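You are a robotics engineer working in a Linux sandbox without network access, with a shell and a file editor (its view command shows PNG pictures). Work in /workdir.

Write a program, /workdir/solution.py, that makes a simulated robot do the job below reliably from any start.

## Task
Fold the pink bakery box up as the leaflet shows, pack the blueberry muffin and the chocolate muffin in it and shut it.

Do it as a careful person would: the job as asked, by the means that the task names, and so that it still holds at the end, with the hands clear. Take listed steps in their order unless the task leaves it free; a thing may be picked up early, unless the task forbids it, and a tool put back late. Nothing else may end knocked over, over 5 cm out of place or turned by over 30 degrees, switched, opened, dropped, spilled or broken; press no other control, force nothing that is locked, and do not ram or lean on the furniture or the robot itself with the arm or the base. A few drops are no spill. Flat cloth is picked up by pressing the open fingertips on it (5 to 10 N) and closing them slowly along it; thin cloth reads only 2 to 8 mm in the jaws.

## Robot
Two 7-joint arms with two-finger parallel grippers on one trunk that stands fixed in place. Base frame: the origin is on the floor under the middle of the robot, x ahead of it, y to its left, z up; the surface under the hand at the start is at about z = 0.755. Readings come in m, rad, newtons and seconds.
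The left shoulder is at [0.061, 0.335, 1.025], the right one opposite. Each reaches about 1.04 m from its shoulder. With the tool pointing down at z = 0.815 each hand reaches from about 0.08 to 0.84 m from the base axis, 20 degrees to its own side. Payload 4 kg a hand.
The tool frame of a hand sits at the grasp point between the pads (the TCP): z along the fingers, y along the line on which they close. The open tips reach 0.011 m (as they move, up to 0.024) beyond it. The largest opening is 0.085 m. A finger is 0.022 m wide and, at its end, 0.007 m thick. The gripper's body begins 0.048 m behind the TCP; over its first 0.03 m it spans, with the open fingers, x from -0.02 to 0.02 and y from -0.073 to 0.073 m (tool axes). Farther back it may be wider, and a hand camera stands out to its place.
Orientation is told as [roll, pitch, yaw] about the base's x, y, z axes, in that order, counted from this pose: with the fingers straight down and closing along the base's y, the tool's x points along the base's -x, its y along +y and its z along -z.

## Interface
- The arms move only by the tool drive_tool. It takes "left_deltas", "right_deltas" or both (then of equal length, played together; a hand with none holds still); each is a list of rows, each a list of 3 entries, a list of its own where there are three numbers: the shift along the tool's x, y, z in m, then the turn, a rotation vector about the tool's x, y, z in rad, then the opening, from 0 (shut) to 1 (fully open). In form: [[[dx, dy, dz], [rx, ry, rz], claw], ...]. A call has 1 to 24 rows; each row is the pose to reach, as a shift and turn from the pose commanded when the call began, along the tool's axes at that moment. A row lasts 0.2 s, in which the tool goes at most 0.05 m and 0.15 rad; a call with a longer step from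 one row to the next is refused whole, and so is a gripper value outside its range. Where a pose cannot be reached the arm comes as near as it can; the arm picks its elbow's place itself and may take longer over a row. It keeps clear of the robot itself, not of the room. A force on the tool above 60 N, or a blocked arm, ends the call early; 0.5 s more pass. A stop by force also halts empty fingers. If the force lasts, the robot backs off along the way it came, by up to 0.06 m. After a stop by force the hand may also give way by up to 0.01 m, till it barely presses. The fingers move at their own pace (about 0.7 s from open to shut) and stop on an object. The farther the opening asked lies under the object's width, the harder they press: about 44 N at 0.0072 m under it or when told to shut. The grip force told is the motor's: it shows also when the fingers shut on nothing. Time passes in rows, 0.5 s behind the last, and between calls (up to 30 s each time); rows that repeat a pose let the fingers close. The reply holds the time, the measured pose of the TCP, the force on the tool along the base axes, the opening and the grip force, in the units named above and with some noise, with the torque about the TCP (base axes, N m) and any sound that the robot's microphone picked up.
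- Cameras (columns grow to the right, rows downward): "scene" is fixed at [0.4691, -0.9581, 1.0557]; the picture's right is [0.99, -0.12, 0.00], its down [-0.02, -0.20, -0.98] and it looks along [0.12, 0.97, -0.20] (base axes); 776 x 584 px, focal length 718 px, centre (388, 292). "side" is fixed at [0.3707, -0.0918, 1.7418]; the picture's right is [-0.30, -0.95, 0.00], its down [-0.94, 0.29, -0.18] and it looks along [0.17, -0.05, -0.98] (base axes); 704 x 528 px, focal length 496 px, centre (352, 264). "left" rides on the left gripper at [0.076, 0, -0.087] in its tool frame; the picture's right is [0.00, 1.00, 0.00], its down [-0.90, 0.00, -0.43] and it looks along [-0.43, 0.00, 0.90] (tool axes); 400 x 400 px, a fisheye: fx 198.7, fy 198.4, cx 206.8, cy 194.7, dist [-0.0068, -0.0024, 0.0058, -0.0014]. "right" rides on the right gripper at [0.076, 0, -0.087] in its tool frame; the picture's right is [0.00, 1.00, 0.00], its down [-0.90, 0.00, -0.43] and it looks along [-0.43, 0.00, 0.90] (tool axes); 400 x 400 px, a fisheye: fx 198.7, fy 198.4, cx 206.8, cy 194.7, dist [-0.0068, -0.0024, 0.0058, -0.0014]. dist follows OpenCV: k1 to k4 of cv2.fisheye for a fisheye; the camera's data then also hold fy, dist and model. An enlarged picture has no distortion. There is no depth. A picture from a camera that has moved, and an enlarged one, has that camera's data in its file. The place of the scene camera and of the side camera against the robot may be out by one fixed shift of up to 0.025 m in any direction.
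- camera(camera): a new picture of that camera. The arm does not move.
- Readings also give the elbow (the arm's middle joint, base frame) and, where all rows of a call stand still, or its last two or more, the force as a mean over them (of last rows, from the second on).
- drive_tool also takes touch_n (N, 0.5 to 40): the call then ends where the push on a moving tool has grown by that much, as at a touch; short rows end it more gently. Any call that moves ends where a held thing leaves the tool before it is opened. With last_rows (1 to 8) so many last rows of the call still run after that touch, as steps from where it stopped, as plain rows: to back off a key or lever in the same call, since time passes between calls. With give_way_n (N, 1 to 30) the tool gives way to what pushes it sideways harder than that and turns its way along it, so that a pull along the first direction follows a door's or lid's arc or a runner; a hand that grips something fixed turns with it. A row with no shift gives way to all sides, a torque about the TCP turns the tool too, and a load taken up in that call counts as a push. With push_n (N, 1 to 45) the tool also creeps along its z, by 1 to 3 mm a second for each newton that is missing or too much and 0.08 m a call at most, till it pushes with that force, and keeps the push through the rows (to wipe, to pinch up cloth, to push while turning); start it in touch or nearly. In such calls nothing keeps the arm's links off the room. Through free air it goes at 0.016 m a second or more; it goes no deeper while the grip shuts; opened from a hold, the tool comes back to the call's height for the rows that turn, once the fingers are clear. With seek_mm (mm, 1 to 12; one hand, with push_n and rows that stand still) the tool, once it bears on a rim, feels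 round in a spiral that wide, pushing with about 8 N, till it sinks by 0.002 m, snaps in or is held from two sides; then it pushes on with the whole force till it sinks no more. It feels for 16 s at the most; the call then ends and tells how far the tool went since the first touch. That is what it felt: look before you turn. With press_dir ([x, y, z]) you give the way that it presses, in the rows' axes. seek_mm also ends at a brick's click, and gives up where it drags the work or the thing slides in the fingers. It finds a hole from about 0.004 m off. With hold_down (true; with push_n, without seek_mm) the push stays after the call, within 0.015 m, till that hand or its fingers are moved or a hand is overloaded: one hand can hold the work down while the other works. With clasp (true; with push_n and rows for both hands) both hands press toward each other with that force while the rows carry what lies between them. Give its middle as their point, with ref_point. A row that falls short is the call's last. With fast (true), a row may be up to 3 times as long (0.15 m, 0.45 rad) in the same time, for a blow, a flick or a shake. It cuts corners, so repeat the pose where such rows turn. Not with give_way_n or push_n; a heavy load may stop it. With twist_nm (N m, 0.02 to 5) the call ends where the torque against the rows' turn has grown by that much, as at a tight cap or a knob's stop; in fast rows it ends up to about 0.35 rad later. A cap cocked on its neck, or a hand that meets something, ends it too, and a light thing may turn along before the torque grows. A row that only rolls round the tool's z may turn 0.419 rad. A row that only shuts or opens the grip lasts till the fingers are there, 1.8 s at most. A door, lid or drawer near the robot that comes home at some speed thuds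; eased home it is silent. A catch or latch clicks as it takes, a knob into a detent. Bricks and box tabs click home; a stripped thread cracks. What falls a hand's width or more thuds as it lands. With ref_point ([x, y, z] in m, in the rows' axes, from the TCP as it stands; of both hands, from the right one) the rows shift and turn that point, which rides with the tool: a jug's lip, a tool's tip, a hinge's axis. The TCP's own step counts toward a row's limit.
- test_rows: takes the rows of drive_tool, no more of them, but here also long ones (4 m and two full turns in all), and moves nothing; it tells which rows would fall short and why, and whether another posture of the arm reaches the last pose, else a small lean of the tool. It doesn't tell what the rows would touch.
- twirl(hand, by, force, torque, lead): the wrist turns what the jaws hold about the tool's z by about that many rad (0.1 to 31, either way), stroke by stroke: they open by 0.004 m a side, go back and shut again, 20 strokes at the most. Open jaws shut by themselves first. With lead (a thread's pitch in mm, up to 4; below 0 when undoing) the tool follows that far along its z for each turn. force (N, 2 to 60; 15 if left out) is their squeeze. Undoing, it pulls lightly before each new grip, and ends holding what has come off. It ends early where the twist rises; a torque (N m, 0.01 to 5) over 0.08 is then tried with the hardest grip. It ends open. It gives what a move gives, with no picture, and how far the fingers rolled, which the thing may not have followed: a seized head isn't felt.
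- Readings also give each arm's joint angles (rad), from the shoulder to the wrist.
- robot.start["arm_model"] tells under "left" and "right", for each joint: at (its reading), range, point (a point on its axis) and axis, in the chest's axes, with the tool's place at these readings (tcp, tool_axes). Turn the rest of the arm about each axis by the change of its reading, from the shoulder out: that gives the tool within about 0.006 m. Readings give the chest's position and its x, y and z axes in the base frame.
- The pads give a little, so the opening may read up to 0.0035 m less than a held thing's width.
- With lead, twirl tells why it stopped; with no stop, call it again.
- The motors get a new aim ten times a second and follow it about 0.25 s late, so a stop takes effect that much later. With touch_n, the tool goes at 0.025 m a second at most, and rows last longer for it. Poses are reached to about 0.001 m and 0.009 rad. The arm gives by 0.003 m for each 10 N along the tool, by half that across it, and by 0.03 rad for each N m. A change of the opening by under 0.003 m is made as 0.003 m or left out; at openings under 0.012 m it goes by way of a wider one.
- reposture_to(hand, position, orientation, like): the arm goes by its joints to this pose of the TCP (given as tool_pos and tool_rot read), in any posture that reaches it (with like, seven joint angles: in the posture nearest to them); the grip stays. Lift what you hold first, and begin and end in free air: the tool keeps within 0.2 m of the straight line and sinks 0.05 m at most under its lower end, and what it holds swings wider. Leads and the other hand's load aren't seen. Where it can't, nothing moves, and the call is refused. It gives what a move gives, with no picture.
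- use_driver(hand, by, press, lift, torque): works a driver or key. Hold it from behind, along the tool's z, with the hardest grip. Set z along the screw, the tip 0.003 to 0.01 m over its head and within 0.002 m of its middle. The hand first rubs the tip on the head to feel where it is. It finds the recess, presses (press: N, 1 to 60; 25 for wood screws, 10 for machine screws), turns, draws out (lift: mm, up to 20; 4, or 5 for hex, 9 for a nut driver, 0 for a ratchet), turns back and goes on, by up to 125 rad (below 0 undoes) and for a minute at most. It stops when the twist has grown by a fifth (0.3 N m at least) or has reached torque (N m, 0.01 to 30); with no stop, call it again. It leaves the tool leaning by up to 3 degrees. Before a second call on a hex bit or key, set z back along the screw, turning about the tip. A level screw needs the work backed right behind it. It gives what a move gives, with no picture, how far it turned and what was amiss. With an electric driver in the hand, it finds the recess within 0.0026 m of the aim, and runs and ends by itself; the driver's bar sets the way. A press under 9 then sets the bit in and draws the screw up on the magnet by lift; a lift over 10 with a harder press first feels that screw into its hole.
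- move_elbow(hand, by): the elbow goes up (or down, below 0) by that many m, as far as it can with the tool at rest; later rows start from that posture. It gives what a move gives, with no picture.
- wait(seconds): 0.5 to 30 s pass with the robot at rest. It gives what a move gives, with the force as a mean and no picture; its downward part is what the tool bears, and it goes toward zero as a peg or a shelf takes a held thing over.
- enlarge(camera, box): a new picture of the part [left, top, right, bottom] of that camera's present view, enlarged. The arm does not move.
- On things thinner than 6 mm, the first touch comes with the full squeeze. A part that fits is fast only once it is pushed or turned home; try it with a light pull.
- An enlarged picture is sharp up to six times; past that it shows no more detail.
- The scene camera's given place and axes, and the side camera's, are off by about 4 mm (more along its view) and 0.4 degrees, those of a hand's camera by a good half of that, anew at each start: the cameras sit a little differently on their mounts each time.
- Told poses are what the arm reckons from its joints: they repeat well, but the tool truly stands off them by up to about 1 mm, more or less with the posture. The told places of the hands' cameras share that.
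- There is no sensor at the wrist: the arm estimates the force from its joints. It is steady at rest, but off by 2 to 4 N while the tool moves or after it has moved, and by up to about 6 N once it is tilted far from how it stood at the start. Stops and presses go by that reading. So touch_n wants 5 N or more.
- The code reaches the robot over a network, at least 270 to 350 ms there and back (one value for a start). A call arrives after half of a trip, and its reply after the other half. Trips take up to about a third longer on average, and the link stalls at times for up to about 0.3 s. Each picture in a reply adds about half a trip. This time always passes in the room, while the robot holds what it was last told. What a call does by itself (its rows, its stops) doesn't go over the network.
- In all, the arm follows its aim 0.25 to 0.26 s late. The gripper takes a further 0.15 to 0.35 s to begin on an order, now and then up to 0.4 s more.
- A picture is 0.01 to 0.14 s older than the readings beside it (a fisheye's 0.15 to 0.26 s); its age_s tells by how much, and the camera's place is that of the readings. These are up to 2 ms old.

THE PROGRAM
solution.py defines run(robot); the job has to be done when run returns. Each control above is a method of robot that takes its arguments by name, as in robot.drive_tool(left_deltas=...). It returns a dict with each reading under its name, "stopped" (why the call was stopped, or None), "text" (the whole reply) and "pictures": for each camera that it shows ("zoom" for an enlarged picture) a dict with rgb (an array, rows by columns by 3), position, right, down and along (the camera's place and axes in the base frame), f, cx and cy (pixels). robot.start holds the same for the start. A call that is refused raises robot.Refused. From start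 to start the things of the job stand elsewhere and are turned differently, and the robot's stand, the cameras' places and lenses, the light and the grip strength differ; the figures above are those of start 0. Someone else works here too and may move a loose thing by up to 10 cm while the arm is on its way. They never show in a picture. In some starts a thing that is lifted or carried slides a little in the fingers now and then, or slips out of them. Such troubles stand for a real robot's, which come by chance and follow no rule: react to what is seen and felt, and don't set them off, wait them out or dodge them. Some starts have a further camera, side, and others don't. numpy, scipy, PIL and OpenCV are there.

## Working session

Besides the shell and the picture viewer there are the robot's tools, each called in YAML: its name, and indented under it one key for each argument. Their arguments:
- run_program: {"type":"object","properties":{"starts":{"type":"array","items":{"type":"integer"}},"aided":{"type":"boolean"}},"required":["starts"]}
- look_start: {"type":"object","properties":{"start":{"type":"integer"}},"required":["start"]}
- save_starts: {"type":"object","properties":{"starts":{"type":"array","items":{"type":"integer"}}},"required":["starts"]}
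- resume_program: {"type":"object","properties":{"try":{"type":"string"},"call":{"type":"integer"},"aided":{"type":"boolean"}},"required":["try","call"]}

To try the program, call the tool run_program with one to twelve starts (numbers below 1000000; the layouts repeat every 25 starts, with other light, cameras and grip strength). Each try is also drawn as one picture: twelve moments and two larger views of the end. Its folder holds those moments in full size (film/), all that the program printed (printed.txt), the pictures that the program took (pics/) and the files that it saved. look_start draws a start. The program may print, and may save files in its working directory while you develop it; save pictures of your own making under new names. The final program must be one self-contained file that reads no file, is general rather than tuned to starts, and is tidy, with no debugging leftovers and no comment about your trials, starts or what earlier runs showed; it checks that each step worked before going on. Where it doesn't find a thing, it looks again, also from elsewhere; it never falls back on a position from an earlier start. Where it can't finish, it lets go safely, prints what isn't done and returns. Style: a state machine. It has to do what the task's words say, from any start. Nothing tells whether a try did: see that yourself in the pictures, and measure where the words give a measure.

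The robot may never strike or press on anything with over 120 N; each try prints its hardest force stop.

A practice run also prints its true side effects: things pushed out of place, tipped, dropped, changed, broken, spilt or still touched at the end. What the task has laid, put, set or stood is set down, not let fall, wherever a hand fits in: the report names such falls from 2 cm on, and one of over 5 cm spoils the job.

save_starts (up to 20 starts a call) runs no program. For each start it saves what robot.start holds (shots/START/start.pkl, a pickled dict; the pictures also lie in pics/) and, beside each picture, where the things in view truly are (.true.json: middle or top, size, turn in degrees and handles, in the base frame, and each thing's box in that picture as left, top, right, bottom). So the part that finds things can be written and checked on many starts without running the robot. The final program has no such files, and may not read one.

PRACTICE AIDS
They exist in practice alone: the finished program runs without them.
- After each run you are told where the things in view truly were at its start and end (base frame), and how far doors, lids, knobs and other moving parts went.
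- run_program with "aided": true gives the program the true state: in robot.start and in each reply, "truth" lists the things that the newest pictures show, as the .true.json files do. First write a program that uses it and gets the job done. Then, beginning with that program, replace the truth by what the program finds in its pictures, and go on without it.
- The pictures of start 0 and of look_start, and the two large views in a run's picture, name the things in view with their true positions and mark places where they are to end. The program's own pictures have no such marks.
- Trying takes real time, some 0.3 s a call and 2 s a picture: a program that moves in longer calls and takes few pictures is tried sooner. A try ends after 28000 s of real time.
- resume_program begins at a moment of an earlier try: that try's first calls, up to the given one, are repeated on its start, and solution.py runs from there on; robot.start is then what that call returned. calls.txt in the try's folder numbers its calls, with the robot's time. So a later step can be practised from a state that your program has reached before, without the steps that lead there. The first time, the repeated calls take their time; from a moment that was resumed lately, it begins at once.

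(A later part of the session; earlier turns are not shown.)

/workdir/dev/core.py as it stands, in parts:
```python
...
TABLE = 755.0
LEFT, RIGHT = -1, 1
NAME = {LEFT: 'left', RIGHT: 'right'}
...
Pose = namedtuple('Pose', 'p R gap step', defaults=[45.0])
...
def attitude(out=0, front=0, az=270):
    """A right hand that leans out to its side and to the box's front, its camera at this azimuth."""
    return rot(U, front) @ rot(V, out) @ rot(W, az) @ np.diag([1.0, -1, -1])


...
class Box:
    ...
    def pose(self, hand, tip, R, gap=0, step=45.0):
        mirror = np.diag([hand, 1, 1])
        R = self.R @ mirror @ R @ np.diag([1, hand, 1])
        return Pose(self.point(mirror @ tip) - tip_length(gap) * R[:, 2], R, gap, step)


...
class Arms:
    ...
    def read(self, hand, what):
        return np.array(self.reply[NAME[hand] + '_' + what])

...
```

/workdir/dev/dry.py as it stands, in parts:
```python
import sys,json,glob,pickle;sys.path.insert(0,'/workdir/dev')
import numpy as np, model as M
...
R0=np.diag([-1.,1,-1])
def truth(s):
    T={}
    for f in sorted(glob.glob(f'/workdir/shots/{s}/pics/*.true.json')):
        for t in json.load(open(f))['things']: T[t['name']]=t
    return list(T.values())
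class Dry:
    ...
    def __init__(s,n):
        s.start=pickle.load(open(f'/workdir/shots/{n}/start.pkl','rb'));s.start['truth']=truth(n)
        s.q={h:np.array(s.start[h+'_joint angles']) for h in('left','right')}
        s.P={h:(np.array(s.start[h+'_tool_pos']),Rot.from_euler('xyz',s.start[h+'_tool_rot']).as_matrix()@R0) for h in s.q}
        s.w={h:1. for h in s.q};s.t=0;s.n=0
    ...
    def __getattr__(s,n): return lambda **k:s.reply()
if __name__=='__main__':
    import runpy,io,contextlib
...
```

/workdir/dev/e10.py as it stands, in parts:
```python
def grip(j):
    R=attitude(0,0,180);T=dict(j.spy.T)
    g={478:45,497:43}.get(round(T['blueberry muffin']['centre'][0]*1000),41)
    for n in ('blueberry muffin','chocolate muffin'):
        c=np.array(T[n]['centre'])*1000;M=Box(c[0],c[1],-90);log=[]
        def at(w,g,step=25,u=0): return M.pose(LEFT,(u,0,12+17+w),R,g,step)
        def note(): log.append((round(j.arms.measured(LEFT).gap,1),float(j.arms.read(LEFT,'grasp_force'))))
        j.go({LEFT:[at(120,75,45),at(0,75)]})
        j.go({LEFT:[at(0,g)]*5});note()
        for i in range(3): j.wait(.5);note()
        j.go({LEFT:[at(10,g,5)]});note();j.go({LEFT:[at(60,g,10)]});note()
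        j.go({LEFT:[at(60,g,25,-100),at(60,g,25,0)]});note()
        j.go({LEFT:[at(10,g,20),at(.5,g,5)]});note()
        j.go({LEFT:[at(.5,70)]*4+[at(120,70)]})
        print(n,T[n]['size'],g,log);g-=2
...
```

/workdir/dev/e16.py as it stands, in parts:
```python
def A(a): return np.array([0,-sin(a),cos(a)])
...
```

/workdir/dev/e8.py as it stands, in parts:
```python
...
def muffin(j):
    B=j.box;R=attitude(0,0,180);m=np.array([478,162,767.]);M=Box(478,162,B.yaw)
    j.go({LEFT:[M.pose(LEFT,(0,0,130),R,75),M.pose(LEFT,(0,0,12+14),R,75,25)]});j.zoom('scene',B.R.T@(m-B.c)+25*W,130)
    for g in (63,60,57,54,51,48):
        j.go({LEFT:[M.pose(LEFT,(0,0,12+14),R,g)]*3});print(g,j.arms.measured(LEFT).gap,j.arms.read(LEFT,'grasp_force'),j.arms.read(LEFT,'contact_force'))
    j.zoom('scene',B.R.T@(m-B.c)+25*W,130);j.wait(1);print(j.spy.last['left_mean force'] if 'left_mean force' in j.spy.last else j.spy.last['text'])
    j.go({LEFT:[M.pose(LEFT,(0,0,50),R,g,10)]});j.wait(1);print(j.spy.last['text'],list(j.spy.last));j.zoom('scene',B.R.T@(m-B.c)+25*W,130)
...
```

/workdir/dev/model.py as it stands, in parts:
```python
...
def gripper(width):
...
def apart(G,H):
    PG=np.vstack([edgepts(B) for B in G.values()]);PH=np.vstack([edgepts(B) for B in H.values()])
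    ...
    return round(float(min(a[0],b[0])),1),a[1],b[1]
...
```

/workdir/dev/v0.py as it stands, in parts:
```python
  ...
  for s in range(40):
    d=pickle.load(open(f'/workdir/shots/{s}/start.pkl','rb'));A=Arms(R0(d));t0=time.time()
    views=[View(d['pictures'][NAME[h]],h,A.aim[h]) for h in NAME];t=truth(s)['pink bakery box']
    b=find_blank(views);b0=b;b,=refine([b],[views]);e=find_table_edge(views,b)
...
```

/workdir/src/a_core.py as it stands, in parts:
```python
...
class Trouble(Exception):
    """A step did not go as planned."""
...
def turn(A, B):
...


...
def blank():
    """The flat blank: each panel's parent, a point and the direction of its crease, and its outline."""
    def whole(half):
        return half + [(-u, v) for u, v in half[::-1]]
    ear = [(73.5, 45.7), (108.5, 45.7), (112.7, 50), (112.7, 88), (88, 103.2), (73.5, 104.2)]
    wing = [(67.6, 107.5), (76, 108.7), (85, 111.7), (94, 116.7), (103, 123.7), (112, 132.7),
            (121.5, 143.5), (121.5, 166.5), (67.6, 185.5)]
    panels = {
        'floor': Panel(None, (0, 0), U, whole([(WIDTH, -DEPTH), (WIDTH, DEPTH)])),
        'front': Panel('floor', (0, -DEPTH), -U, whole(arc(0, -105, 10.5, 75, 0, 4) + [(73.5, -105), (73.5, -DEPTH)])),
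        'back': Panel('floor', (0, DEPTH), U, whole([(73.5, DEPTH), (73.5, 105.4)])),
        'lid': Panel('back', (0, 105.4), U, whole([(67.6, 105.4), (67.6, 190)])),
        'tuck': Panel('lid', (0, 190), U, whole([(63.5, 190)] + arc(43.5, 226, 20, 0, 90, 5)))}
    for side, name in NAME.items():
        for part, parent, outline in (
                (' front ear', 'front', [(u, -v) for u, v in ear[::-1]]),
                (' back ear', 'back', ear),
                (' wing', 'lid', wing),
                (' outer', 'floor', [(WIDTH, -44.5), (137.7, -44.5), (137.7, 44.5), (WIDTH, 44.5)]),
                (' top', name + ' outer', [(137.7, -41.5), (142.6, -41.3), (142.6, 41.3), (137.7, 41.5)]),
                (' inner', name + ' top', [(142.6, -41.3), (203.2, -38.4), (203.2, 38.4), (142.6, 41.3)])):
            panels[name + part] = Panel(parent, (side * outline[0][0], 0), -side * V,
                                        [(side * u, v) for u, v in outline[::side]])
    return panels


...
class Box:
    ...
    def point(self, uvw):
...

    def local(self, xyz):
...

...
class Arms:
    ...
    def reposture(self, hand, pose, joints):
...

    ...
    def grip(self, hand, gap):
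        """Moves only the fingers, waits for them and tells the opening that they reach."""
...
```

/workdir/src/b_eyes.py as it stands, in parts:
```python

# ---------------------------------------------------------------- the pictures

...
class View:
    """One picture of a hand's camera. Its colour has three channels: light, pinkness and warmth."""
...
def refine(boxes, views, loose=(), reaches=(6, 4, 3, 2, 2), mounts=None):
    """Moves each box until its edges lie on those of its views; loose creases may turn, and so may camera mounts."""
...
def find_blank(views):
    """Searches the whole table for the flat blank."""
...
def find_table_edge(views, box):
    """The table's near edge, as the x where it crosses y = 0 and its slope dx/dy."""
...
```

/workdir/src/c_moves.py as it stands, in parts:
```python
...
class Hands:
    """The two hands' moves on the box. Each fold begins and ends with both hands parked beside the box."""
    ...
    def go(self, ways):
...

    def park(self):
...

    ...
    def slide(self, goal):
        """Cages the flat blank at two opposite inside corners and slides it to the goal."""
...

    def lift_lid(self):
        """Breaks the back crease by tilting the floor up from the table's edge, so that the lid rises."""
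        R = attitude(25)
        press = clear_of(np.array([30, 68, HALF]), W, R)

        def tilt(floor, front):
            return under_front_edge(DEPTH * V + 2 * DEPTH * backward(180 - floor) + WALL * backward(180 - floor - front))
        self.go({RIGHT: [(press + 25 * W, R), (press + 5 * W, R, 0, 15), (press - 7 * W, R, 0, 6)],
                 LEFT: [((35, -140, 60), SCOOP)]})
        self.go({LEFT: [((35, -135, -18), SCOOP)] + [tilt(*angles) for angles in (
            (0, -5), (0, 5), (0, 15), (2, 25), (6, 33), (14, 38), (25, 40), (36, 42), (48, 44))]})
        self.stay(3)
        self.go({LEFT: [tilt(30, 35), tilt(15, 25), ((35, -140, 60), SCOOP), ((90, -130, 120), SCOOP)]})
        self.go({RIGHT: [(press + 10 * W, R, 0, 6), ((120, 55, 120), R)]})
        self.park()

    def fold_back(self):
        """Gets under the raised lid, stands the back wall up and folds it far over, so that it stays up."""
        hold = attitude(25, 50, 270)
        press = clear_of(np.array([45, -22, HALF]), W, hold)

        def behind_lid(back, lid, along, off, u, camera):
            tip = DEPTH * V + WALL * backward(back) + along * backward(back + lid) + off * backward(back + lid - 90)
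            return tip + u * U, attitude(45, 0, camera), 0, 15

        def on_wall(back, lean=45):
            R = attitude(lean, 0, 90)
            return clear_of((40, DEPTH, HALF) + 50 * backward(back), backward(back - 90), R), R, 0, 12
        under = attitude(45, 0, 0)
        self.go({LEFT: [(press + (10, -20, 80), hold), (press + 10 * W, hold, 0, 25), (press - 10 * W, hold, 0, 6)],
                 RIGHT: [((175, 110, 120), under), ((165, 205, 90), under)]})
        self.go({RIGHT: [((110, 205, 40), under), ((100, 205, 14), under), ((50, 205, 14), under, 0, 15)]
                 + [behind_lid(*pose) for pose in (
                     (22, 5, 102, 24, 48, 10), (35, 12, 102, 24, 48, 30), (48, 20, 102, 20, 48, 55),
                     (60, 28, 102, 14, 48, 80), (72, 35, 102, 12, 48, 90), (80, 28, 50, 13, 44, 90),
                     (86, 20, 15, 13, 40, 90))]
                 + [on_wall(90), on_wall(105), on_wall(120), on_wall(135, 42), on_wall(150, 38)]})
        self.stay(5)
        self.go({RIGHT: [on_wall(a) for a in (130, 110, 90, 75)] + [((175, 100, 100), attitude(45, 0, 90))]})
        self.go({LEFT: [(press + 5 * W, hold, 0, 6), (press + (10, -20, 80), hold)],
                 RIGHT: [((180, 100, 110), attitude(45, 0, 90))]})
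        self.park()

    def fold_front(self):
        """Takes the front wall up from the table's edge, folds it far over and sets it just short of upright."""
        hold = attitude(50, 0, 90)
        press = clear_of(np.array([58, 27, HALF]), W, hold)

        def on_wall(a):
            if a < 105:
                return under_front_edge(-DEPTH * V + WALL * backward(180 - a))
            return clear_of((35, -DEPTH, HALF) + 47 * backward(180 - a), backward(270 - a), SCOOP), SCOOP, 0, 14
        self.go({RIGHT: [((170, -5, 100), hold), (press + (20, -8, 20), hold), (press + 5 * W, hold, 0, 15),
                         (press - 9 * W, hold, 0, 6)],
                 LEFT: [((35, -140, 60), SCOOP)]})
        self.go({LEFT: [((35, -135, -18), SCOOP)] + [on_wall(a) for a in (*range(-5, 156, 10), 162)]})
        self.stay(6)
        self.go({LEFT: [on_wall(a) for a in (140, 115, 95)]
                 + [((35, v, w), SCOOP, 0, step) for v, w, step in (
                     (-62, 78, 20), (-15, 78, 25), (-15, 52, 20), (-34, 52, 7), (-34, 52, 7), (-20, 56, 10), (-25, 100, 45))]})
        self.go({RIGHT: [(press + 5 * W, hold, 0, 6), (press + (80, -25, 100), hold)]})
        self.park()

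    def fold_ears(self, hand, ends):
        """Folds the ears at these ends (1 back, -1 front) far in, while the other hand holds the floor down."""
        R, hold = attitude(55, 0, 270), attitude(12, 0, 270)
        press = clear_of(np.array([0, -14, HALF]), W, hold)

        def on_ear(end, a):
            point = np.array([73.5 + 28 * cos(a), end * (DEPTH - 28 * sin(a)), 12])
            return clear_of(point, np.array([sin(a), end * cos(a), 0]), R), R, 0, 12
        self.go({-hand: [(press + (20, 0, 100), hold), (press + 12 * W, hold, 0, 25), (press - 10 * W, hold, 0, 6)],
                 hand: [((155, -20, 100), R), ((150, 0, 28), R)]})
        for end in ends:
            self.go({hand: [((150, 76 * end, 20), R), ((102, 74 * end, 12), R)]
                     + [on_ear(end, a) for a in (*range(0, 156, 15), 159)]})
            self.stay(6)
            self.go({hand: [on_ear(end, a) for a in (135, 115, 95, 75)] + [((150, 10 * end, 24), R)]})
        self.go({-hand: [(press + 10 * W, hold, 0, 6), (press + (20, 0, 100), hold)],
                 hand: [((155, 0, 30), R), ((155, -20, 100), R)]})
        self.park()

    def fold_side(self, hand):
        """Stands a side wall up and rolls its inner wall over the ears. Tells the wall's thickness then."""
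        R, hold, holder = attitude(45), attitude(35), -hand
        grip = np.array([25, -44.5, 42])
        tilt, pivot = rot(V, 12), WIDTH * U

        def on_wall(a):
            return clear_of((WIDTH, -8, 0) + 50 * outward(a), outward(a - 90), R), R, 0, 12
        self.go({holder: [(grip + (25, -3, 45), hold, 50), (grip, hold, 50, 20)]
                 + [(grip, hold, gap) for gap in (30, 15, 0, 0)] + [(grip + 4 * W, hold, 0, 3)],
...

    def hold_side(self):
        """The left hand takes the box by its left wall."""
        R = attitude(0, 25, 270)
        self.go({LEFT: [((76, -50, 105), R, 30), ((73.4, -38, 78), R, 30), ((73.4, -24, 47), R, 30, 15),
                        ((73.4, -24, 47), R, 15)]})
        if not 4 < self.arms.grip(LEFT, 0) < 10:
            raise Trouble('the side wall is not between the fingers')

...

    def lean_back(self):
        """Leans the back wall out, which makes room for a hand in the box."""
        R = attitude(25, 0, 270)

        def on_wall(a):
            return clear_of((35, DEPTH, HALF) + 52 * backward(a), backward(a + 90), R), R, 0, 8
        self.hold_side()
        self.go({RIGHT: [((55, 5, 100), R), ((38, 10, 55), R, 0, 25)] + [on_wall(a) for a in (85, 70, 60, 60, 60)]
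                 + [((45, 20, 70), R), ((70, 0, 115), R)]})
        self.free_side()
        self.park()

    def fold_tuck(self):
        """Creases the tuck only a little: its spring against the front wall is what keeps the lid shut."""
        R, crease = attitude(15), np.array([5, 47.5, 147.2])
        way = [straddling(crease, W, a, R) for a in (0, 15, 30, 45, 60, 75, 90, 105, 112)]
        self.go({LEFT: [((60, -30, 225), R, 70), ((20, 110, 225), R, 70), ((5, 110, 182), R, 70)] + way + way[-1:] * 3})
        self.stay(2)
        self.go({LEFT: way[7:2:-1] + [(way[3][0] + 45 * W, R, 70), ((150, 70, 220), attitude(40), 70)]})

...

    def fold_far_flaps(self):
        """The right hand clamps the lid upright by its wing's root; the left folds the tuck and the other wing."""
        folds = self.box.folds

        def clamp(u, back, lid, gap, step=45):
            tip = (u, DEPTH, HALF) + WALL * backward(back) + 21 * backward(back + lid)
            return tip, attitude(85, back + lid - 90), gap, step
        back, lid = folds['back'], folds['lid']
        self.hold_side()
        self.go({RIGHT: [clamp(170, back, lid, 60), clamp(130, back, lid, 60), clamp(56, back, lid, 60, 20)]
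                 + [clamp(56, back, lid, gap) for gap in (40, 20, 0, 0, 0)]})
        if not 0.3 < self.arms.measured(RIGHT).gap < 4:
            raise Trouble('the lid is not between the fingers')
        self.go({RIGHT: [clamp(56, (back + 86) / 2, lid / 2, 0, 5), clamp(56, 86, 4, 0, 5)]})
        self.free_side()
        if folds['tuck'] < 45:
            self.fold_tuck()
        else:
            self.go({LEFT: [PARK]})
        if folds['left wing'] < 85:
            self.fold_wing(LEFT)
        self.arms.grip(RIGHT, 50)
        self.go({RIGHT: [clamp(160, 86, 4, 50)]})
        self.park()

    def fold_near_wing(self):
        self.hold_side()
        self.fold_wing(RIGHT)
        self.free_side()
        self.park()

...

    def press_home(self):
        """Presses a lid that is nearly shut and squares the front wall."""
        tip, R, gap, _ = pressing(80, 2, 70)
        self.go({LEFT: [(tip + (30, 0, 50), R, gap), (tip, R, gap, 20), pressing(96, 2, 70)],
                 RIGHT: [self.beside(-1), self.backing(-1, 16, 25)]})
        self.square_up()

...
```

View /workdir/runs/038_start22/film.png

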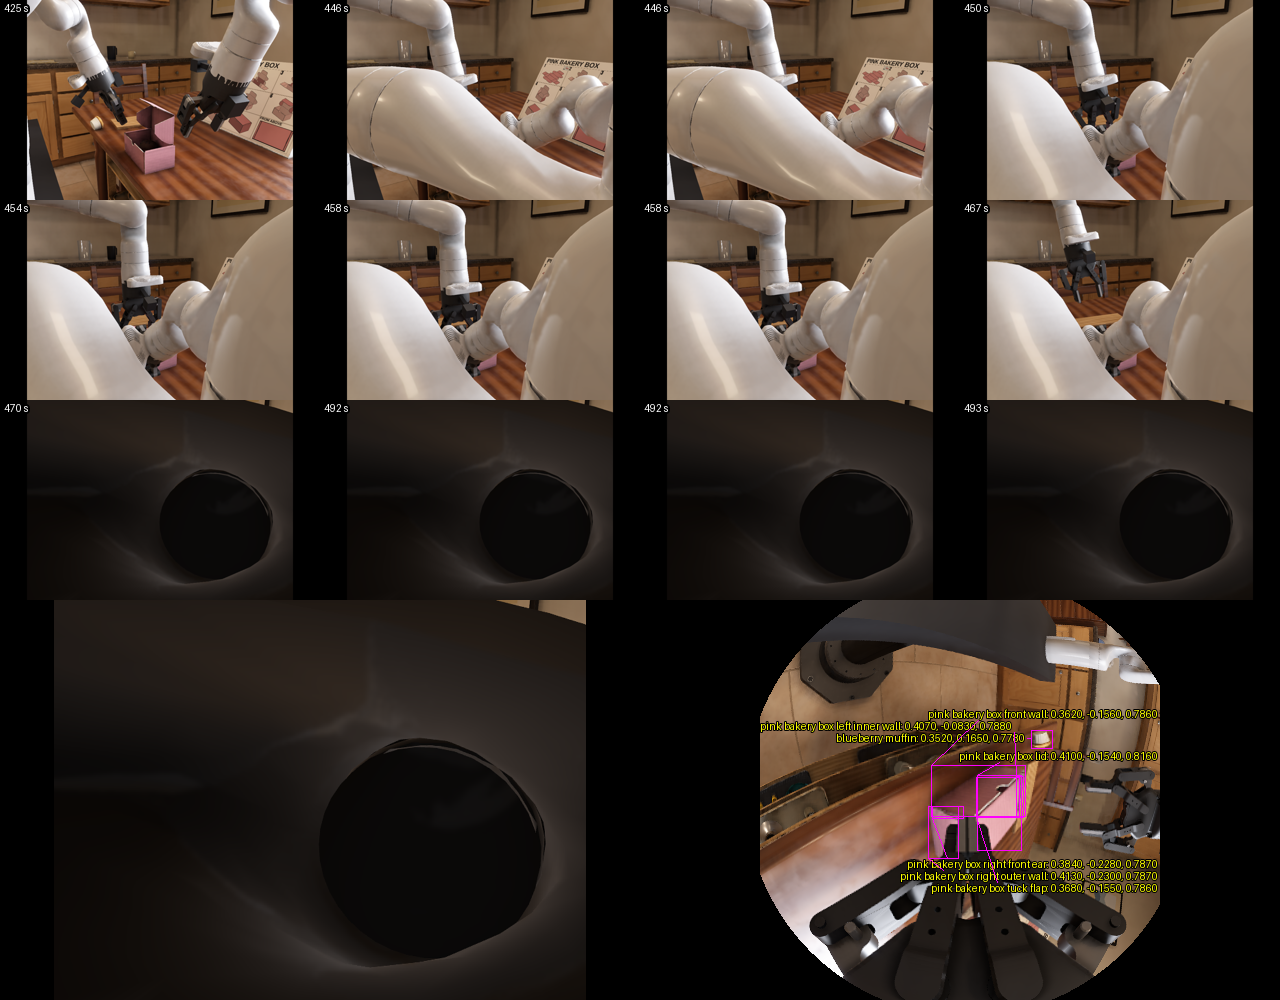

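```bash
cd /workdir; python - <<'E'
s=open('src/c_moves.py').read()
s=s.replace('''    def fold_tuck(self):''','''    def over(self, muffin, height, gap, step=45):
        """The left hand's pose with its fingertips this far above the muffin's foot, leaning where that is far off."""
        spot = Box(*muffin[:2], self.box.yaw)
        return spot.pose(LEFT, (0, 0, muffin[2] - TABLE + height), attitude(), gap, step)

    def hover(self, muffin):
        self.arms.go({LEFT: self.over(muffin, 100, 75)})

    def pack(self, muffin, place):
        """Takes the muffin gently by its rim and sets it down in the box at this u."""
        R = attitude()
        self.arms.go({LEFT: [self.over(muffin, 60, 75), self.over(muffin, 18, 75, 25)]})
        if self.arms.grip(LEFT, 45) < 46:
            raise Trouble('the muffin is not between the fingers')
        self.arms.go({LEFT: self.over(muffin, 34, 45, 10)})
        self.go({LEFT: [((165, 0, 46), R, 45, 25), ((135, 0, 96), R, 45, 20), ((-place, 8, 96), R, 45, 20),
                        ((-place, 13, 70), R, 45, 15), ((-place, 14, 20), R, 45, 10)]})
        self.go({LEFT: [((-place, 15, 20), R, 56)] * 4 + [((-place, 15, 60), R, 56, 10), ((-place, 0, 125), R, 56)]})
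        self.park()

    def fold_tuck(self):''')
open('src/c_moves.py','w').write(s)
E
cat > src/d_job.py <<'E'


# ---------------------------------------------------------------- the job

MUFFINS = 'blueberry muffin', 'chocolate muffin'
SURVEY = {LEFT: ((540, 120, 1010), [-0.2, 0.51, -0.73, 1.51, 0.35, 1.26, 2.56]),
          RIGHT: ((540, -300, 1010), [-0.45, 0.54, -1.05, 1.53, 0.47, 1.35, 2.5])}
ENDS = {-1: ' front ear', 1: ' back ear'}


class Job:
    """A state machine: after each state it looks, and goes on with the first part of the job that is not done."""

    def __init__(self, robot):
        self.arms = Arms(robot)
        self.hands, self.eyes = Hands(self.arms), Eyes(self.arms)
        self.goal, self.muffins, self.attempts = None, {}, Counter()

    def run(self):
        state = ('survey',)
        while state:
            self.attempts[state] += 1
            if self.attempts[state] > 1:
                break
            name, *arguments = state
            expected = getattr(self, name)(*arguments)
            self.hands.box = self.eyes.track(self.hands.box, expected or {}, state)
            self.muffins = self.eyes.muffins(self.hands.box)
            state = self.next_state()
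        print('not done:' if state else 'done', state)

    def unpacked(self):
        return [name for name in MUFFINS if np.any(np.abs(self.hands.box.local(self.muffins[name])[:2]) > (WIDTH, DEPTH))]

    def next_state(self):
        box = self.hands.box
        folds = box.folds
        rolled = {hand: folds[NAME[hand] + ' outer'] > 80 and folds[NAME[hand] + ' top'] + folds[NAME[hand] + ' inner'] > 165
                  for hand in NAME}
        if not any(rolled.values()):
            if folds['back'] < 10 and (abs(box.x - self.goal.x) > 6 or abs(box.y - self.goal.y) > 20 or abs(box.yaw - self.goal.yaw) > 5):
                return 'place',
            if folds['back'] < 10:
                return 'lift_lid',
            if folds['back'] < 65:
                return 'fold_back',
            if folds['front'] < 65:
                return 'fold_front',
        for hand in (LEFT, RIGHT):
            if not rolled[hand] and any(folds[NAME[hand] + ear] < 75 for ear in ENDS.values()):
                return 'fold_ears', hand
        for hand in (RIGHT, LEFT):
            if not rolled[hand]:
                return 'fold_side', hand
        waiting = self.unpacked()
        if waiting and folds['back'] + folds['lid'] / 2 > 75:
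            return 'lean_back',
        if waiting:
            return 'pack', min(waiting, key=lambda name: np.linalg.norm(box.local(self.muffins[name])))
        if folds['lid'] < 60:
            if folds['tuck'] < 45 or folds['left wing'] < 85:
                return 'fold_far_flaps',
            if folds['right wing'] < 85:
                return 'fold_near_wing',
            return 'shut',
        if folds['lid'] < 87 or folds['front'] < 85:
            return 'press_home',

    def survey(self):
        for hand, (place, joints) in SURVEY.items():
            self.arms.reposture(hand, Pose(np.array(place, float), attitude(camera=180) @ np.eye(3), OPEN), joints)
        self.hands.box, (edge, slope) = self.eyes.find_blank()
        self.muffins = self.eyes.muffins(self.hands.box)
        y = max(-280, min(-190, min(muffin[1] for muffin in self.muffins.values()) - 320))
        y = max(y, 365 - np.sqrt(720 ** 2 - (edge + 20) ** 2))
        self.goal = Box(edge + slope * y + 80, y, -90 - np.degrees(slope))
        self.hands.go({hand: [((230, 0, 230), attitude(35))] for hand in NAME})

    def place(self):
        self.hands.slide(self.goal)

    def lift_lid(self):
        self.hands.lift_lid()
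        return {'back': 22, 'front': 20}

    def fold_back(self):
        self.hands.fold_back()
        return {'back': 88, 'lid': 15}

    def fold_front(self):
        self.hands.fold_front()
        return {'front': 84}

    def fold_ears(self, hand):
        ends = [end for end, ear in ENDS.items() if self.hands.box.folds[NAME[hand] + ear] < 75]
        self.hands.fold_ears(hand, ends)
        return {NAME[hand] + ENDS[end]: 92 for end in ends}

    def fold_side(self, hand):
        print('thickness', self.hands.fold_side(hand))
        return {NAME[hand] + ' outer': 90, NAME[hand] + ' top': 84, NAME[hand] + ' inner': 95}

    def lean_back(self):
        self.hands.lean_back()
        return {'back': 64, 'lid': 5}

    def pack(self, name):
        self.hands.hover(self.muffins[name])
        self.muffins = self.eyes.muffins(self.hands.box, 'hover')
        self.hands.pack(self.muffins[name], 29 if len(self.unpacked()) == 2 else -29)
        return {name: 1}

    def fold_far_flaps(self):
        self.hands.fold_far_flaps()
        return {'back': 86, 'lid': 4, 'tuck': 65, 'left wing': 96}

    def fold_near_wing(self):
        self.hands.fold_near_wing()
        return {'right wing': 96}

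    def shut(self):
        self.hands.shut()
        return {'back': 90, 'lid': 91, 'tuck': 88, 'front': 88}

    def press_home(self):
        self.hands.press_home()
        return {'lid': 91, 'front': 88}


def run(robot):
    Job(robot).run()
E
cat dev/core.py | sed -n 1,200p | grep -n "reposture" -A12 | head -60; grep -n "reposture" dev/e*.py | head; python - <<'E'
import pickle,numpy as np
for f in ('a_core',): exec(open(f'/workdir/src/{f}.py').read())
print(attitude(), attitude(camera=0))
print(Box(0,0,-90).pose(LEFT,(0,0,0),attitude(camera=90)).R,Box(0,0,-90).pose(RIGHT,(0,0,0),attitude(camera=270)).R)
E
```

```text
[[-1.0000000e+00  1.2246468e-16  0.0000000e+00]
 [ 1.2246468e-16  1.0000000e+00  0.0000000e+00]
 [ 0.0000000e+00  0.0000000e+00 -1.0000000e+00]] [[ 1.  0.  0.]
 [ 0. -1.  0.]
 [ 0.  0. -1.]]
[[ 1.0000000e+00  4.4408921e-16  0.0000000e+00]
 [ 4.4408921e-16 -1.0000000e+00  0.0000000e+00]
 [ 0.0000000e+00  0.0000000e+00 -1.0000000e+00]] [[-1.  0.  0.]
 [ 0.  1.  0.]
 [ 0.  0. -1.]]
```

```bash
cd /workdir; cat > dev/dry2.py <<'E'
import sys,json,glob,pickle;sys.path.insert(0,'/workdir/dev')
import numpy as np, model as M
from dry import truth,R0,Rot
for f in ('a_core','c_moves','d_job'): exec(open(f'/workdir/src/{f}.py').read())
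np.set_printoptions(precision=0,suppress=True,linewidth=200)
EDGE={}
try: EDGE=pickle.load(open('/workdir/dev/edges.pkl','rb'))
except Exception:
    exec(open('/workdir/src/b_eyes.py').read())
    for s in range(25):
        d=pickle.load(open(f'/workdir/shots/{s}/start.pkl','rb'));A=Arms(type('R',(),dict(start=d)))
        views=[View(d['pictures'][NAME[h]],h,A.aim[h]) for h in NAME];b,=refine([find_blank(views)],[views]);EDGE[s]=find_table_edge(views,b)
    pickle.dump(EDGE,open('/workdir/dev/edges.pkl','wb'))
class Dry:
    class Refused(Exception): pass
    def __init__(s,n,deep):
        s.start=pickle.load(open(f'/workdir/shots/{n}/start.pkl','rb'));s.T={t['name']:t for t in truth(n)};s.n0=n;s.deep=deep
        s.q={h:np.array(s.start[h+'_joint angles']) for h in('left','right')}
        s.P={h:(np.array(s.start[h+'_tool_pos']),Rot.from_euler('xyz',s.start[h+'_tool_rot']).as_matrix()@R0) for h in s.q}
        s.w={h:1. for h in s.q};s.t=0;s.n=0;s.log={};s.muf={k:np.array(s.T[k]['centre'])*1000-[0,0,20] for k in MUFFINS};s.fake=None
    def reply(s):
        r=dict(s.start);r['text']='';r['stopped']=None
        for h in s.q:
            r[h+'_tool_pos']=s.P[h][0].tolist();r[h+'_tool_rot']=Rot.from_matrix(s.P[h][1]@R0).as_euler('xyz').tolist()
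            fr=sys._getframe();names=[]
            while fr: names.append(fr.f_code.co_name);fr=fr.f_back
            r[h+'_width']=max(s.w[h]*.0853,.0064 if 'hold_side' in names else .047 if 'pack' in names else .0016)
        return r
    def note(s,k,v,info=''):
        if k not in s.log or v<s.log[k][0]: s.log[k]=(v,info)
    def reposture_to(s,hand,position,orientation,like):
        s.P[hand]=(np.array(position),Rot.from_euler('xyz',orientation).as_matrix()@R0);s.q[hand],e=M.ik(hand,*s.P[hand],like);s.t+=4;return s.reply()
    def wait(s,seconds): s.t+=seconds+.4;return s.reply()
    def drive_tool(s,left_deltas=None,right_deltas=None,**k):
        D={h:d for h,d in(('left',left_deltas),('right',right_deltas)) if d};P0=dict(s.P);s.n+=1
        N=len(next(iter(D.values())))
        for i in range(N):
            for h,d in D.items():
                p,R=P0[h];a,b,c=d[i];last=s.P[h];s.P[h]=(p+R@a,R@M.rv(b));s.w[h]=c
                assert np.linalg.norm(last[0]-s.P[h][0])<.05 and np.linalg.norm(turn(last[1],s.P[h][1]))<.15
                wr=s.P[h][0]*1000-s.P[h][1][:,2]*WR;dist=np.linalg.norm(wr-[60,335 if h=='left' else -335,1025])
                s.note('far '+h,730-dist,(s.state,i));s.note('near '+h,dist-245,(s.state,i))
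                if s.deep:
                    s.q[h],e=M.ik(h,*s.P[h],s.q[h]);s.note('ik '+h,-e*1000,(s.state,s.n,i))
                if h=='left' and s.state[0]!='pack':
                    G=M.place(M.gripper(s.w[h]*85),s.P[h][0]*1000,s.P[h][1])
                    pts=np.array([m+[0,0,20] for m in s.muf.values() if m[2]>760])
                    if len(pts) and np.linalg.norm(pts-s.P[h][0]*1000,axis=1).min()<260: s.note('muffin',min(M.sdf(B,pts).min() for B in G.values())-27,(s.state,s.n,i))
            if s.deep and np.linalg.norm(s.P['left'][0]-s.P['right'][0])<0.25:
                g=M.apart(*[M.place(M.gripper(s.w[h]*85),s.P[h][0]*1000,s.P[h][1]) for h in s.q]);s.note('gap '+s.state[0],g[0],(s.n,i,g[1:]))
        s.t+=0.2*N+0.9
        return s.reply()
t,Q,ax,pp=M.fk('left',M.AM['left']['at']);WR=1000*(t-pp[5])@Q[:,2]
class Eyes:
    def __init__(s,arms): s.r=arms.robot
    def find_blank(s):
        t=s.r.T['pink bakery box'];return Box(t['centre'][0]*1000,t['centre'][1]*1000,t['yaw']),EDGE[s.r.n0]
    def track(s,box,expected,state):
        for k in MUFFINS:
            if k in expected: s.r.muf[k]=box.point((0,0,1))
        return Box(box.x,box.y,box.yaw,{**box.folds,**{k:v for k,v in expected.items() if k in PANELS}})
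    def muffins(s,*a): return dict(s.r.muf)
class J(Job):
    def next_state(s):
        s.arms.robot.state=Job.next_state(s);return s.arms.robot.state
import io,contextlib
if __name__=='__main__':
  for n in (map(int,sys.argv[1:]) if sys.argv[1:] else range(25)):
    d=Dry(n,len(sys.argv)>1);d.state=('survey',);j=J(d)
    with contextlib.redirect_stdout(io.StringIO()): j.run()
    print(n,'goal',round(j.goal.x),round(j.goal.y),'calls',d.n,'t',round(d.t),d.state,{k:(round(v[0]),v[1]) for k,v in d.log.items() if v[0]<(-1 if k[:2]=='ik' else 30)})
E
python dev/dry2.py; python dev/dry2.py 22
```

```text
0 goal 459 -235 calls 110 t 410 None {'far left': (-37, (('shut',), 14)), 'muffin': (7, (('fold_side', -1), 50, 0)), 'far right': (-88, (('survey',), 17))}
1 goal 410 -190 calls 111 t 412 None {'far left': (23, (('shut',), 14))}
2 goal 461 -232 calls 111 t 413 None {'far left': (-37, (('shut',), 14))}
3 goal 456 -218 calls 111 t 410 None {'far left': (-23, (('shut',), 14))}
4 goal 414 -223 calls 111 t 412 None {'far left': (-146, (('survey',), 19)), 'muffin': (22, (('fold_side', -1), 49, 1)), 'near right': (15, (('survey',), 19))}
5 goal 462 -190 calls 111 t 412 None {'far left': (-6, (('shut',), 14)), 'far right': (-4, (('survey',), 14))}
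6 goal 458 -190 calls 111 t 412 None {'far left': (-4, (('shut',), 14))}
7 goal 558 -156 calls 111 t 410 None {'far left': (-44, (('shut',), 14)), 'muffin': (-19, (('fold_ears', -1), 25, 1)), 'far right': (-86, (('survey',), 14))}
8 goal 412 -190 calls 111 t 412 None {'far left': (23, (('shut',), 14))}
9 goal 462 -190 calls 111 t 413 None {'far left': (-6, (('shut',), 14)), 'muffin': (28, (('fold_ears', -1), 25, 1)), 'far right': (-136, (('survey',), 18))}
10 goal 412 -190 calls 111 t 412 None {'far left': (23, (('shut',), 14)), 'muffin': (30, (('fold_side', -1), 49, 1)), 'far right': (13, (('survey',), 16))}
11 goal 410 -190 calls 111 t 410 None {'far left': (23, (('shut',), 14))}
12 goal 412 -190 calls 111 t 411 None {'far left': (23, (('shut',), 14))}
13 goal 410 -264 calls 111 t 410 None {'far left': (-33, (('shut',), 14)), 'muffin': (5, (('fold_ears', -1), 25, 1))}
14 goal 410 -190 calls 111 t 412 None {'far left': (23, (('shut',), 14))}
15 goal 461 -190 calls 111 t 414 None {'far left': (-5, (('shut',), 14))}
16 goal 410 -190 calls 111 t 411 None {'far left': (23, (('shut',), 14)), 'muffin': (25, (('fold_side', -1), 49, 1))}
17 goal 412 -239 calls 111 t 411 None {'far left': (-15, (('shut',), 14))}
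18 goal 414 -190 calls 111 t 412 None {'far left': (21, (('shut',), 14))}
19 goal 460 -198 calls 111 t 410 None {'far left': (-10, (('shut',), 14)), 'muffin': (25, (('fold_ears', -1), 25, 1))}
20 goal 414 -190 calls 111 t 410 None {'far left': (21, (('shut',), 14))}
21 goal 460 -217 calls 111 t 410 None {'far left': (-25, (('shut',), 14)), 'muffin': (22, (('fold_ears', -1), 25, 1))}
22 goal 412 -190 calls 111 t 410 None {'far left': (22, (('shut',), 14))}
23 goal 463 -190 calls 111 t 413 None {'far left': (-7, (('shut',), 14)), 'far right': (-3, (('survey',), 16))}
24 goal 413 -235 calls 111 t 410 None {'far left': (-13, (('shut',), 14)), 'muffin': (24, (('fold_side', -1), 49, 1)), 'far right': (1, (('survey',), 15))}
22 goal 412 -190 calls 111 t 410 None {'far left': (22, (('shut',), 14)), 'ik left': (-280, (('fold_ears', -1), 22, 7)), 'gap fold_side': (21, (42, 9, ('cam', 'vision'))), 'gap shut': (9, (108, 8, ('cam', 'drv+')))}
```

```bash
cd /workdir; cat dev/e15.py dev/e16.py; cat dev/e7.py | head -70; grep -n "TXT\|STOP\|Refused" runs/03[4-8]*/printed.txt | cut -c1-300
```

```text
def A(a): return np.array([0,-sin(a),cos(a)])
def N(a): return np.array([0,cos(a),sin(a)])
HINGE=np.array([0,44.5,62.7])
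def vgrip(th,t,lean,gap):
    R=attitude(0,lean,180);y=N(lean);P=HINGE+84.6*A(th)
    # far tip on lid, near tip on tuck
    d=np.linalg.solve(np.c_[-A(th),-A(th+t)][1:],(gap*y-.8*N(th)+.8*N(th+t))[1:])
    far=P-d[0]*A(th)+.8*N(th)
    return far-y*gap/2,R,gap
def press(th,d,lean,gap):
    far=HINGE+(84.6-d)*A(th)+.8*N(th)
    return far-N(lean)*gap/2,attitude(0,lean,180),gap
def report(j,tag): j.truth(tag,cams=('side','scene'))

def pinch(th,t,d,lean):
    P=HINGE+84.6*A(th);near=P+d*A(th+t)+.8*N(th+t);y=N(lean)
    gap=((P+.8*N(th)-near)@N(th))/(y@N(th)) if th+t-lean>90 else (P+.8*y-near)@y
    return near+y*gap/2,attitude(0,lean,180),gap
def at(B,x,step): return B.pose(LEFT,x[0]-8*U,x[1],x[2],step)
STOP=attitude(55,-8,270)
def backstop(d): return touching(np.array([52,44+d,42]),V,STOP)
PINCH=[(0,t,33,0) for t in (60,70,80,90,100,108,113)]+[(th,113,d,le) for th,d,le in ((10,33,2),(20,32,5),(30,31,8),(40,29,10),(48,28,12),(54,27,12))]+[(60,111,25,12),(65,109,23,12),(70,106,21,12)]
PRESS=[(70,38,8,46),(70,38,4,56),(70,38,2,68),(70,38,2,80),(72,38,3,80),(80,38,8,80),(86,38,12,80),(92,38,14,80),(95,38,14,80)]
def close(j):
    B=j.box
    j.go({RIGHT:[B.pose(RIGHT,backstop(20)+(80,0,50),STOP),B.pose(RIGHT,backstop(15),STOP,0,25),B.pose(RIGHT,backstop(0),STOP,0,6)]})
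    first=at(B,pinch(0,55,33,0),20)
    j.go({LEFT:[B.pose(LEFT,(100,-10,220),attitude(15,5,200),50),first._replace(p=first.p+45*W,step=45),first._replace(p=first.p+8*W)]+[at(B,pinch(*x),7) for x in PINCH[:7]]});report(j,0)
    j.go({LEFT:[at(B,pinch(*x),8) for x in PINCH[7:12]]});report(j,48);j.zoom('scene',(0,0,70),300)
    j.go({LEFT:[at(B,pinch(*x),6) for x in PINCH[12:]]});report(j,70);j.zoom('scene',(0,0,70),300)
    j.go({LEFT:[at(B,press(*x),6) for x in PRESS[:4]+PRESS[3:4]*3]});report(j,'let go');j.zoom('scene',(0,0,70),300)
    j.go({LEFT:[at(B,press(*x),4) for x in PRESS[4:]]});report(j,92);j.zoom('scene',(0,0,70),300)
    j.go({LEFT:[at(B,press(95,38,14,g),3) for g in (72,64,56,50,46,43,43,43)]});report(j,'pushed');j.wait(4)
    j.go({LEFT:[at(B,press(th,38,14,56),6) for th in (95,95,95,95,80,60)]+[B.pose(LEFT,(60,-30,170),attitude(10,10,180),60)]});report(j,'free')
    j.go({RIGHT:[B.pose(RIGHT,backstop(15),STOP,0,10),B.pose(RIGHT,backstop(20)+(80,0,50),STOP)]});j.wait(20);report(j,'later');j.zoom('scene',(0,0,50),260)
def run(robot): stages(robot,[close],('036_start22','close'),222)
def A(a): return np.array([0,-sin(a),cos(a)])
def N(a): return np.array([0,cos(a),sin(a)])
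HINGE=np.array([0,44.5,62.7])
def vgrip(th,t,lean,gap):
    R=attitude(0,lean,180);y=N(lean);P=HINGE+84.6*A(th)
    # far tip on lid, near tip on tuck
    d=np.linalg.solve(np.c_[-A(th),-A(th+t)][1:],(gap*y-.8*N(th)+.8*N(th+t))[1:])
    far=P-d[0]*A(th)+.8*N(th)
    return far-y*gap/2,R,gap
def press(th,d,lean,gap):
    far=HINGE+(84.6-d)*A(th)+.8*N(th)
    return far-N(lean)*gap/2,attitude(0,lean,180),gap
def report(j,tag): j.truth(tag,cams=('side','scene'))

def pinch(th,t,d,lean):
    P=HINGE+84.6*A(th);near=P+d*A(th+t)+.8*N(th+t);y=N(lean)
    gap=((P+.8*N(th)-near)@N(th))/(y@N(th)) if th+t-lean>90 else (P+.8*y-near)@y
    return near+y*gap/2,attitude(0,lean,180),gap
def at(B,x,step): return B.pose(LEFT,x[0]-8*U,x[1],x[2],step)
STOP=attitude(55,-8,270)
def backstop(d): return touching(np.array([52,44+d,42]),V,STOP)
PINCH=[(0,t,33,0) for t in (60,70,80,90,100,108,113)]+[(th,113,d,le) for th,d,le in ((10,33,2),(20,32,5),(30,31,8),(40,29,10),(48,28,12),(54,27,12))]+[(60,111,25,12),(65,109,23,12),(70,106,21,12)]
PRESS=[(70,38,8,46),(70,38,4,56),(70,38,2,68),(70,38,2,80),(72,38,3,80),(80,38,8,80),(86,38,12,80),(92,38,14,80),(95,38,14,80)]

FORE=attitude(55,3,270)
def backing(d): return touching(np.array([52,-43.5-d,42]),-V,FORE)
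def close(j):
    B=j.box;look=lambda:j.arms.call('camera',camera='right')
    j.go({RIGHT:[B.pose(RIGHT,backstop(8),STOP,0,6),B.pose(RIGHT,backstop(8)+(65,0,20),STOP),B.pose(RIGHT,backing(14)+(65,0,20),FORE),B.pose(RIGHT,backing(14),FORE,0,25),B.pose(RIGHT,backing(0),FORE,0,6)]});report(j,'backed');look()
    j.go({LEFT:[at(B,press(*x),6) for x in PRESS[:3]+PRESS[2:3]*3]});report(j,'let go');look()
    j.go({LEFT:[at(B,press(th,38,2,68),4) for th in (75,80,86,92,95)]});report(j,92);look();j.wait(4)
    j.go({LEFT:[at(B,press(th,38,2,68),6) for th in (80,60)]+[B.pose(LEFT,(60,-30,170),attitude(10,10,180),60)]});report(j,'free');look()
    j.go({RIGHT:[B.pose(RIGHT,backing(15),FORE,0,10),B.pose(RIGHT,backing(20)+(80,0,50),FORE)]});report(j,'off');j.wait(20);report(j,'later');look();j.zoom('side',(0,0,50),260)
def run(robot):
    j=Job(robot);j.box=Box(409,-153,-93);B=j.box;j.cams=pickle.load(open('/workdir/runs/036_start22/ck_close.pkl','rb'))['cams']
    j.box=B=Box(*pickle.load(open('/workdir/runs/036_start22/ck_close.pkl','rb'))['box'])
    j.arms.aim={LEFT:at(B,pinch(*PINCH[-1]),5),RIGHT:B.pose(RIGHT,backstop(0),STOP)};close(j)
def along(a): return np.array([0,cos(a),sin(a)])
def front(j):
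    j.truth('start',update=True)
    B=j.box;R=attitude(50,0,90);Q=attitude(15,25,90);p=touching(np.array([58,25,.8]),W,R);H=j.arms.aim[LEFT]
    j.go({RIGHT:[B.pose(RIGHT,(170,20,100),R),B.pose(RIGHT,p+20*W+20*U,R),B.pose(RIGHT,p+5*W,R,0,15),B.pose(RIGHT,p-9*W,R,0,6)]})
    def on(a):
        if a<105: p=np.array([35,-43.5-61.5*cos(a),61.5*sin(a)])-11*Q[:,0]+16*Q[:,2];p[0]=35
        else: p=touching(np.array([35,-43.5-47*cos(a),47*sin(a)+.8]),np.array([0,-sin(a),-cos(a)]),Q)
        return B.pose(LEFT,p,Q,0,14)
    j.go({LEFT:[H._replace(p=H.p+12*W,step=6),B.pose(LEFT,(50,-140,60),attitude(20,35,270)),B.pose(LEFT,(35,-140,40),Q),B.pose(LEFT,(35,-135,-18),Q)]+[on(a) for a in range(-5,156,10)]})
    j.truth('155');j.zoom('scene',(0,0,40));j.wait(5)
    j.go({LEFT:[on(a) for a in (135,115,95,75)]+[B.pose(LEFT,(45,-100,100),Q)]})
    j.go({RIGHT:[B.pose(RIGHT,p+5*W,R,0,6),B.pose(RIGHT,p+90*W+70*U-25*V,R)]})
    j.truth('rest',update=True)
def ears(j,hand):
    B=j.box;R=attitude(55,0,270);Q=attitude(12,0,270);p=touching(np.array([0,-14,.8]),W,Q)
    def on(side,a,h=12): return B.pose(hand,touching(np.array([73.5+28*cos(a),side*(43.5-28*sin(a)),h]),np.array([sin(a),side*cos(a),0]),R),R,0,12)
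    j.go({-hand:[B.pose(-hand,p+100*W+20*U,Q)],hand:B.pose(hand,(150,-20,100),R)})
    j.go({-hand:[B.pose(-hand,p+12*W,Q,0,25),B.pose(-hand,p-10*W,Q,0,6)],hand:[B.pose(hand,(150,0,30),R),B.pose(hand,(150,75,24),R)]})
    for side in (1,-1):
        j.go({hand:[B.pose(hand,(150,75*side,20),R),B.pose(hand,(102,72*side,12),R)]+[on(side,a) for a in range(0,46,15)]});j.truth('45')
        j.go({hand:[on(side,a) for a in range(60,156,15)]+[on(side,158)]})
        j.truth('156');j.wait(5)
        j.go({hand:[on(side,a) for a in (135,115,95,75)]+[B.pose(hand,(150,10*side,24),R)]})
        j.truth('rest')
    j.go({-hand:[B.pose(-hand,p+10*W,Q,0,6),B.pose(-hand,p+100*W+20*U,Q)],hand:B.pose(hand,(150,-20,100),R)})
    j.truth('free',update=True)
def ears_left(j): ears(j,LEFT)
def ears_right(j): ears(j,RIGHT)

def tilted(B,P,axis,pivot,a):
    Q=B.R@rot(axis,a)@B.R.T;c=B.point(pivot)
    return Pose(c+Q@(P.p-c),Q@P.R,P.gap,10)
def side(j,hand):
    B=j.box;Q=attitude(35,0,180);R=attitude(45,0,180)
    def hold(u,w,g,step=20): return B.pose(-hand,(u,-45,w),Q,g,step)
    j.go({-hand:[hold(60,130,50,45),hold(50,80,50,45),hold(25,42,50)]+[hold(25,42,g) for g in (30,15,0,0)]+[hold(25,46,0,3)],hand:[B.pose(hand,(230,-8,90),R),B.pose(hand,(230,-8,60),R)]})
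    H=hold(25,42,0,5);j.truth('pinch')
    j.go({-hand:tilted(B,H._replace(p=H.p+8*W),V,(-75.8*hand,0,0),-12*hand),hand:B.pose(hand,(225,-8,16),R)})
    j.go({hand:B.pose(hand,(178,-8,16),R,0,20)})
    j.go({-hand:H});j.truth('down')
    def on(a): return B.pose(hand,touching(np.array([75.8+50*cos(a),-8,50*sin(a)]),np.array([sin(a),0,-cos(a)]),R),R,0,12)
    j.go({hand:[on(a) for a in (45,60,75,91)]});j.truth('91');j.wait(4)
    j.go({hand:[on(a) for a in (70,50)]+[B.pose(hand,(190,-4,70),attitude(45,4,225),50)]});j.truth('rest')
    way=[]
    for al,be,le,s in ((50,0,45,35),(62,30,45,38),(72,50,45,40),(82,70,42,42),(90,90,36,42),(90,110,28,42),(90,125,16,44),(90,138,5,46),(90,146,-3,46)):
        p,R,g=rolling(al,be,le,s)
        if be<90: p=p-R[:,1]*(57-g)/2;g=57
        way.append(B.pose(hand,p,R,g,15))
    for g,le,dw in ((26,-2,.5),(21,-1,1),(16,0,1.5),(11,0,2),(6,0,2.5),(0,0,2.5)):
        R=attitude(le,8);P=B.pose(hand,(76.6-max(g,6)/2,-4,p[2]+dw),R,g,15);way+=[P,P]
    j.go({hand:way+[P]*2});j.truth(('shut',j.arms.measured(hand).gap))
    j.go({hand:[P._replace(gap=25)]*3+[B.pose(hand,(80,-10,110),R,25)]});j.truth('open')
    j.go({-hand:[H._replace(gap=50)]*4+[hold(50,80,50),hold(60,130,50,45)]});j.truth('free',update=True);j.zoom('side',(0,0,30),200)
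    print('elbows',j.arms.read(LEFT,'elbow')*1000,j.arms.read(RIGHT,'elbow')*1000)
def side_right(j): side(j,RIGHT)
def side_left(j): side(j,LEFT)
```

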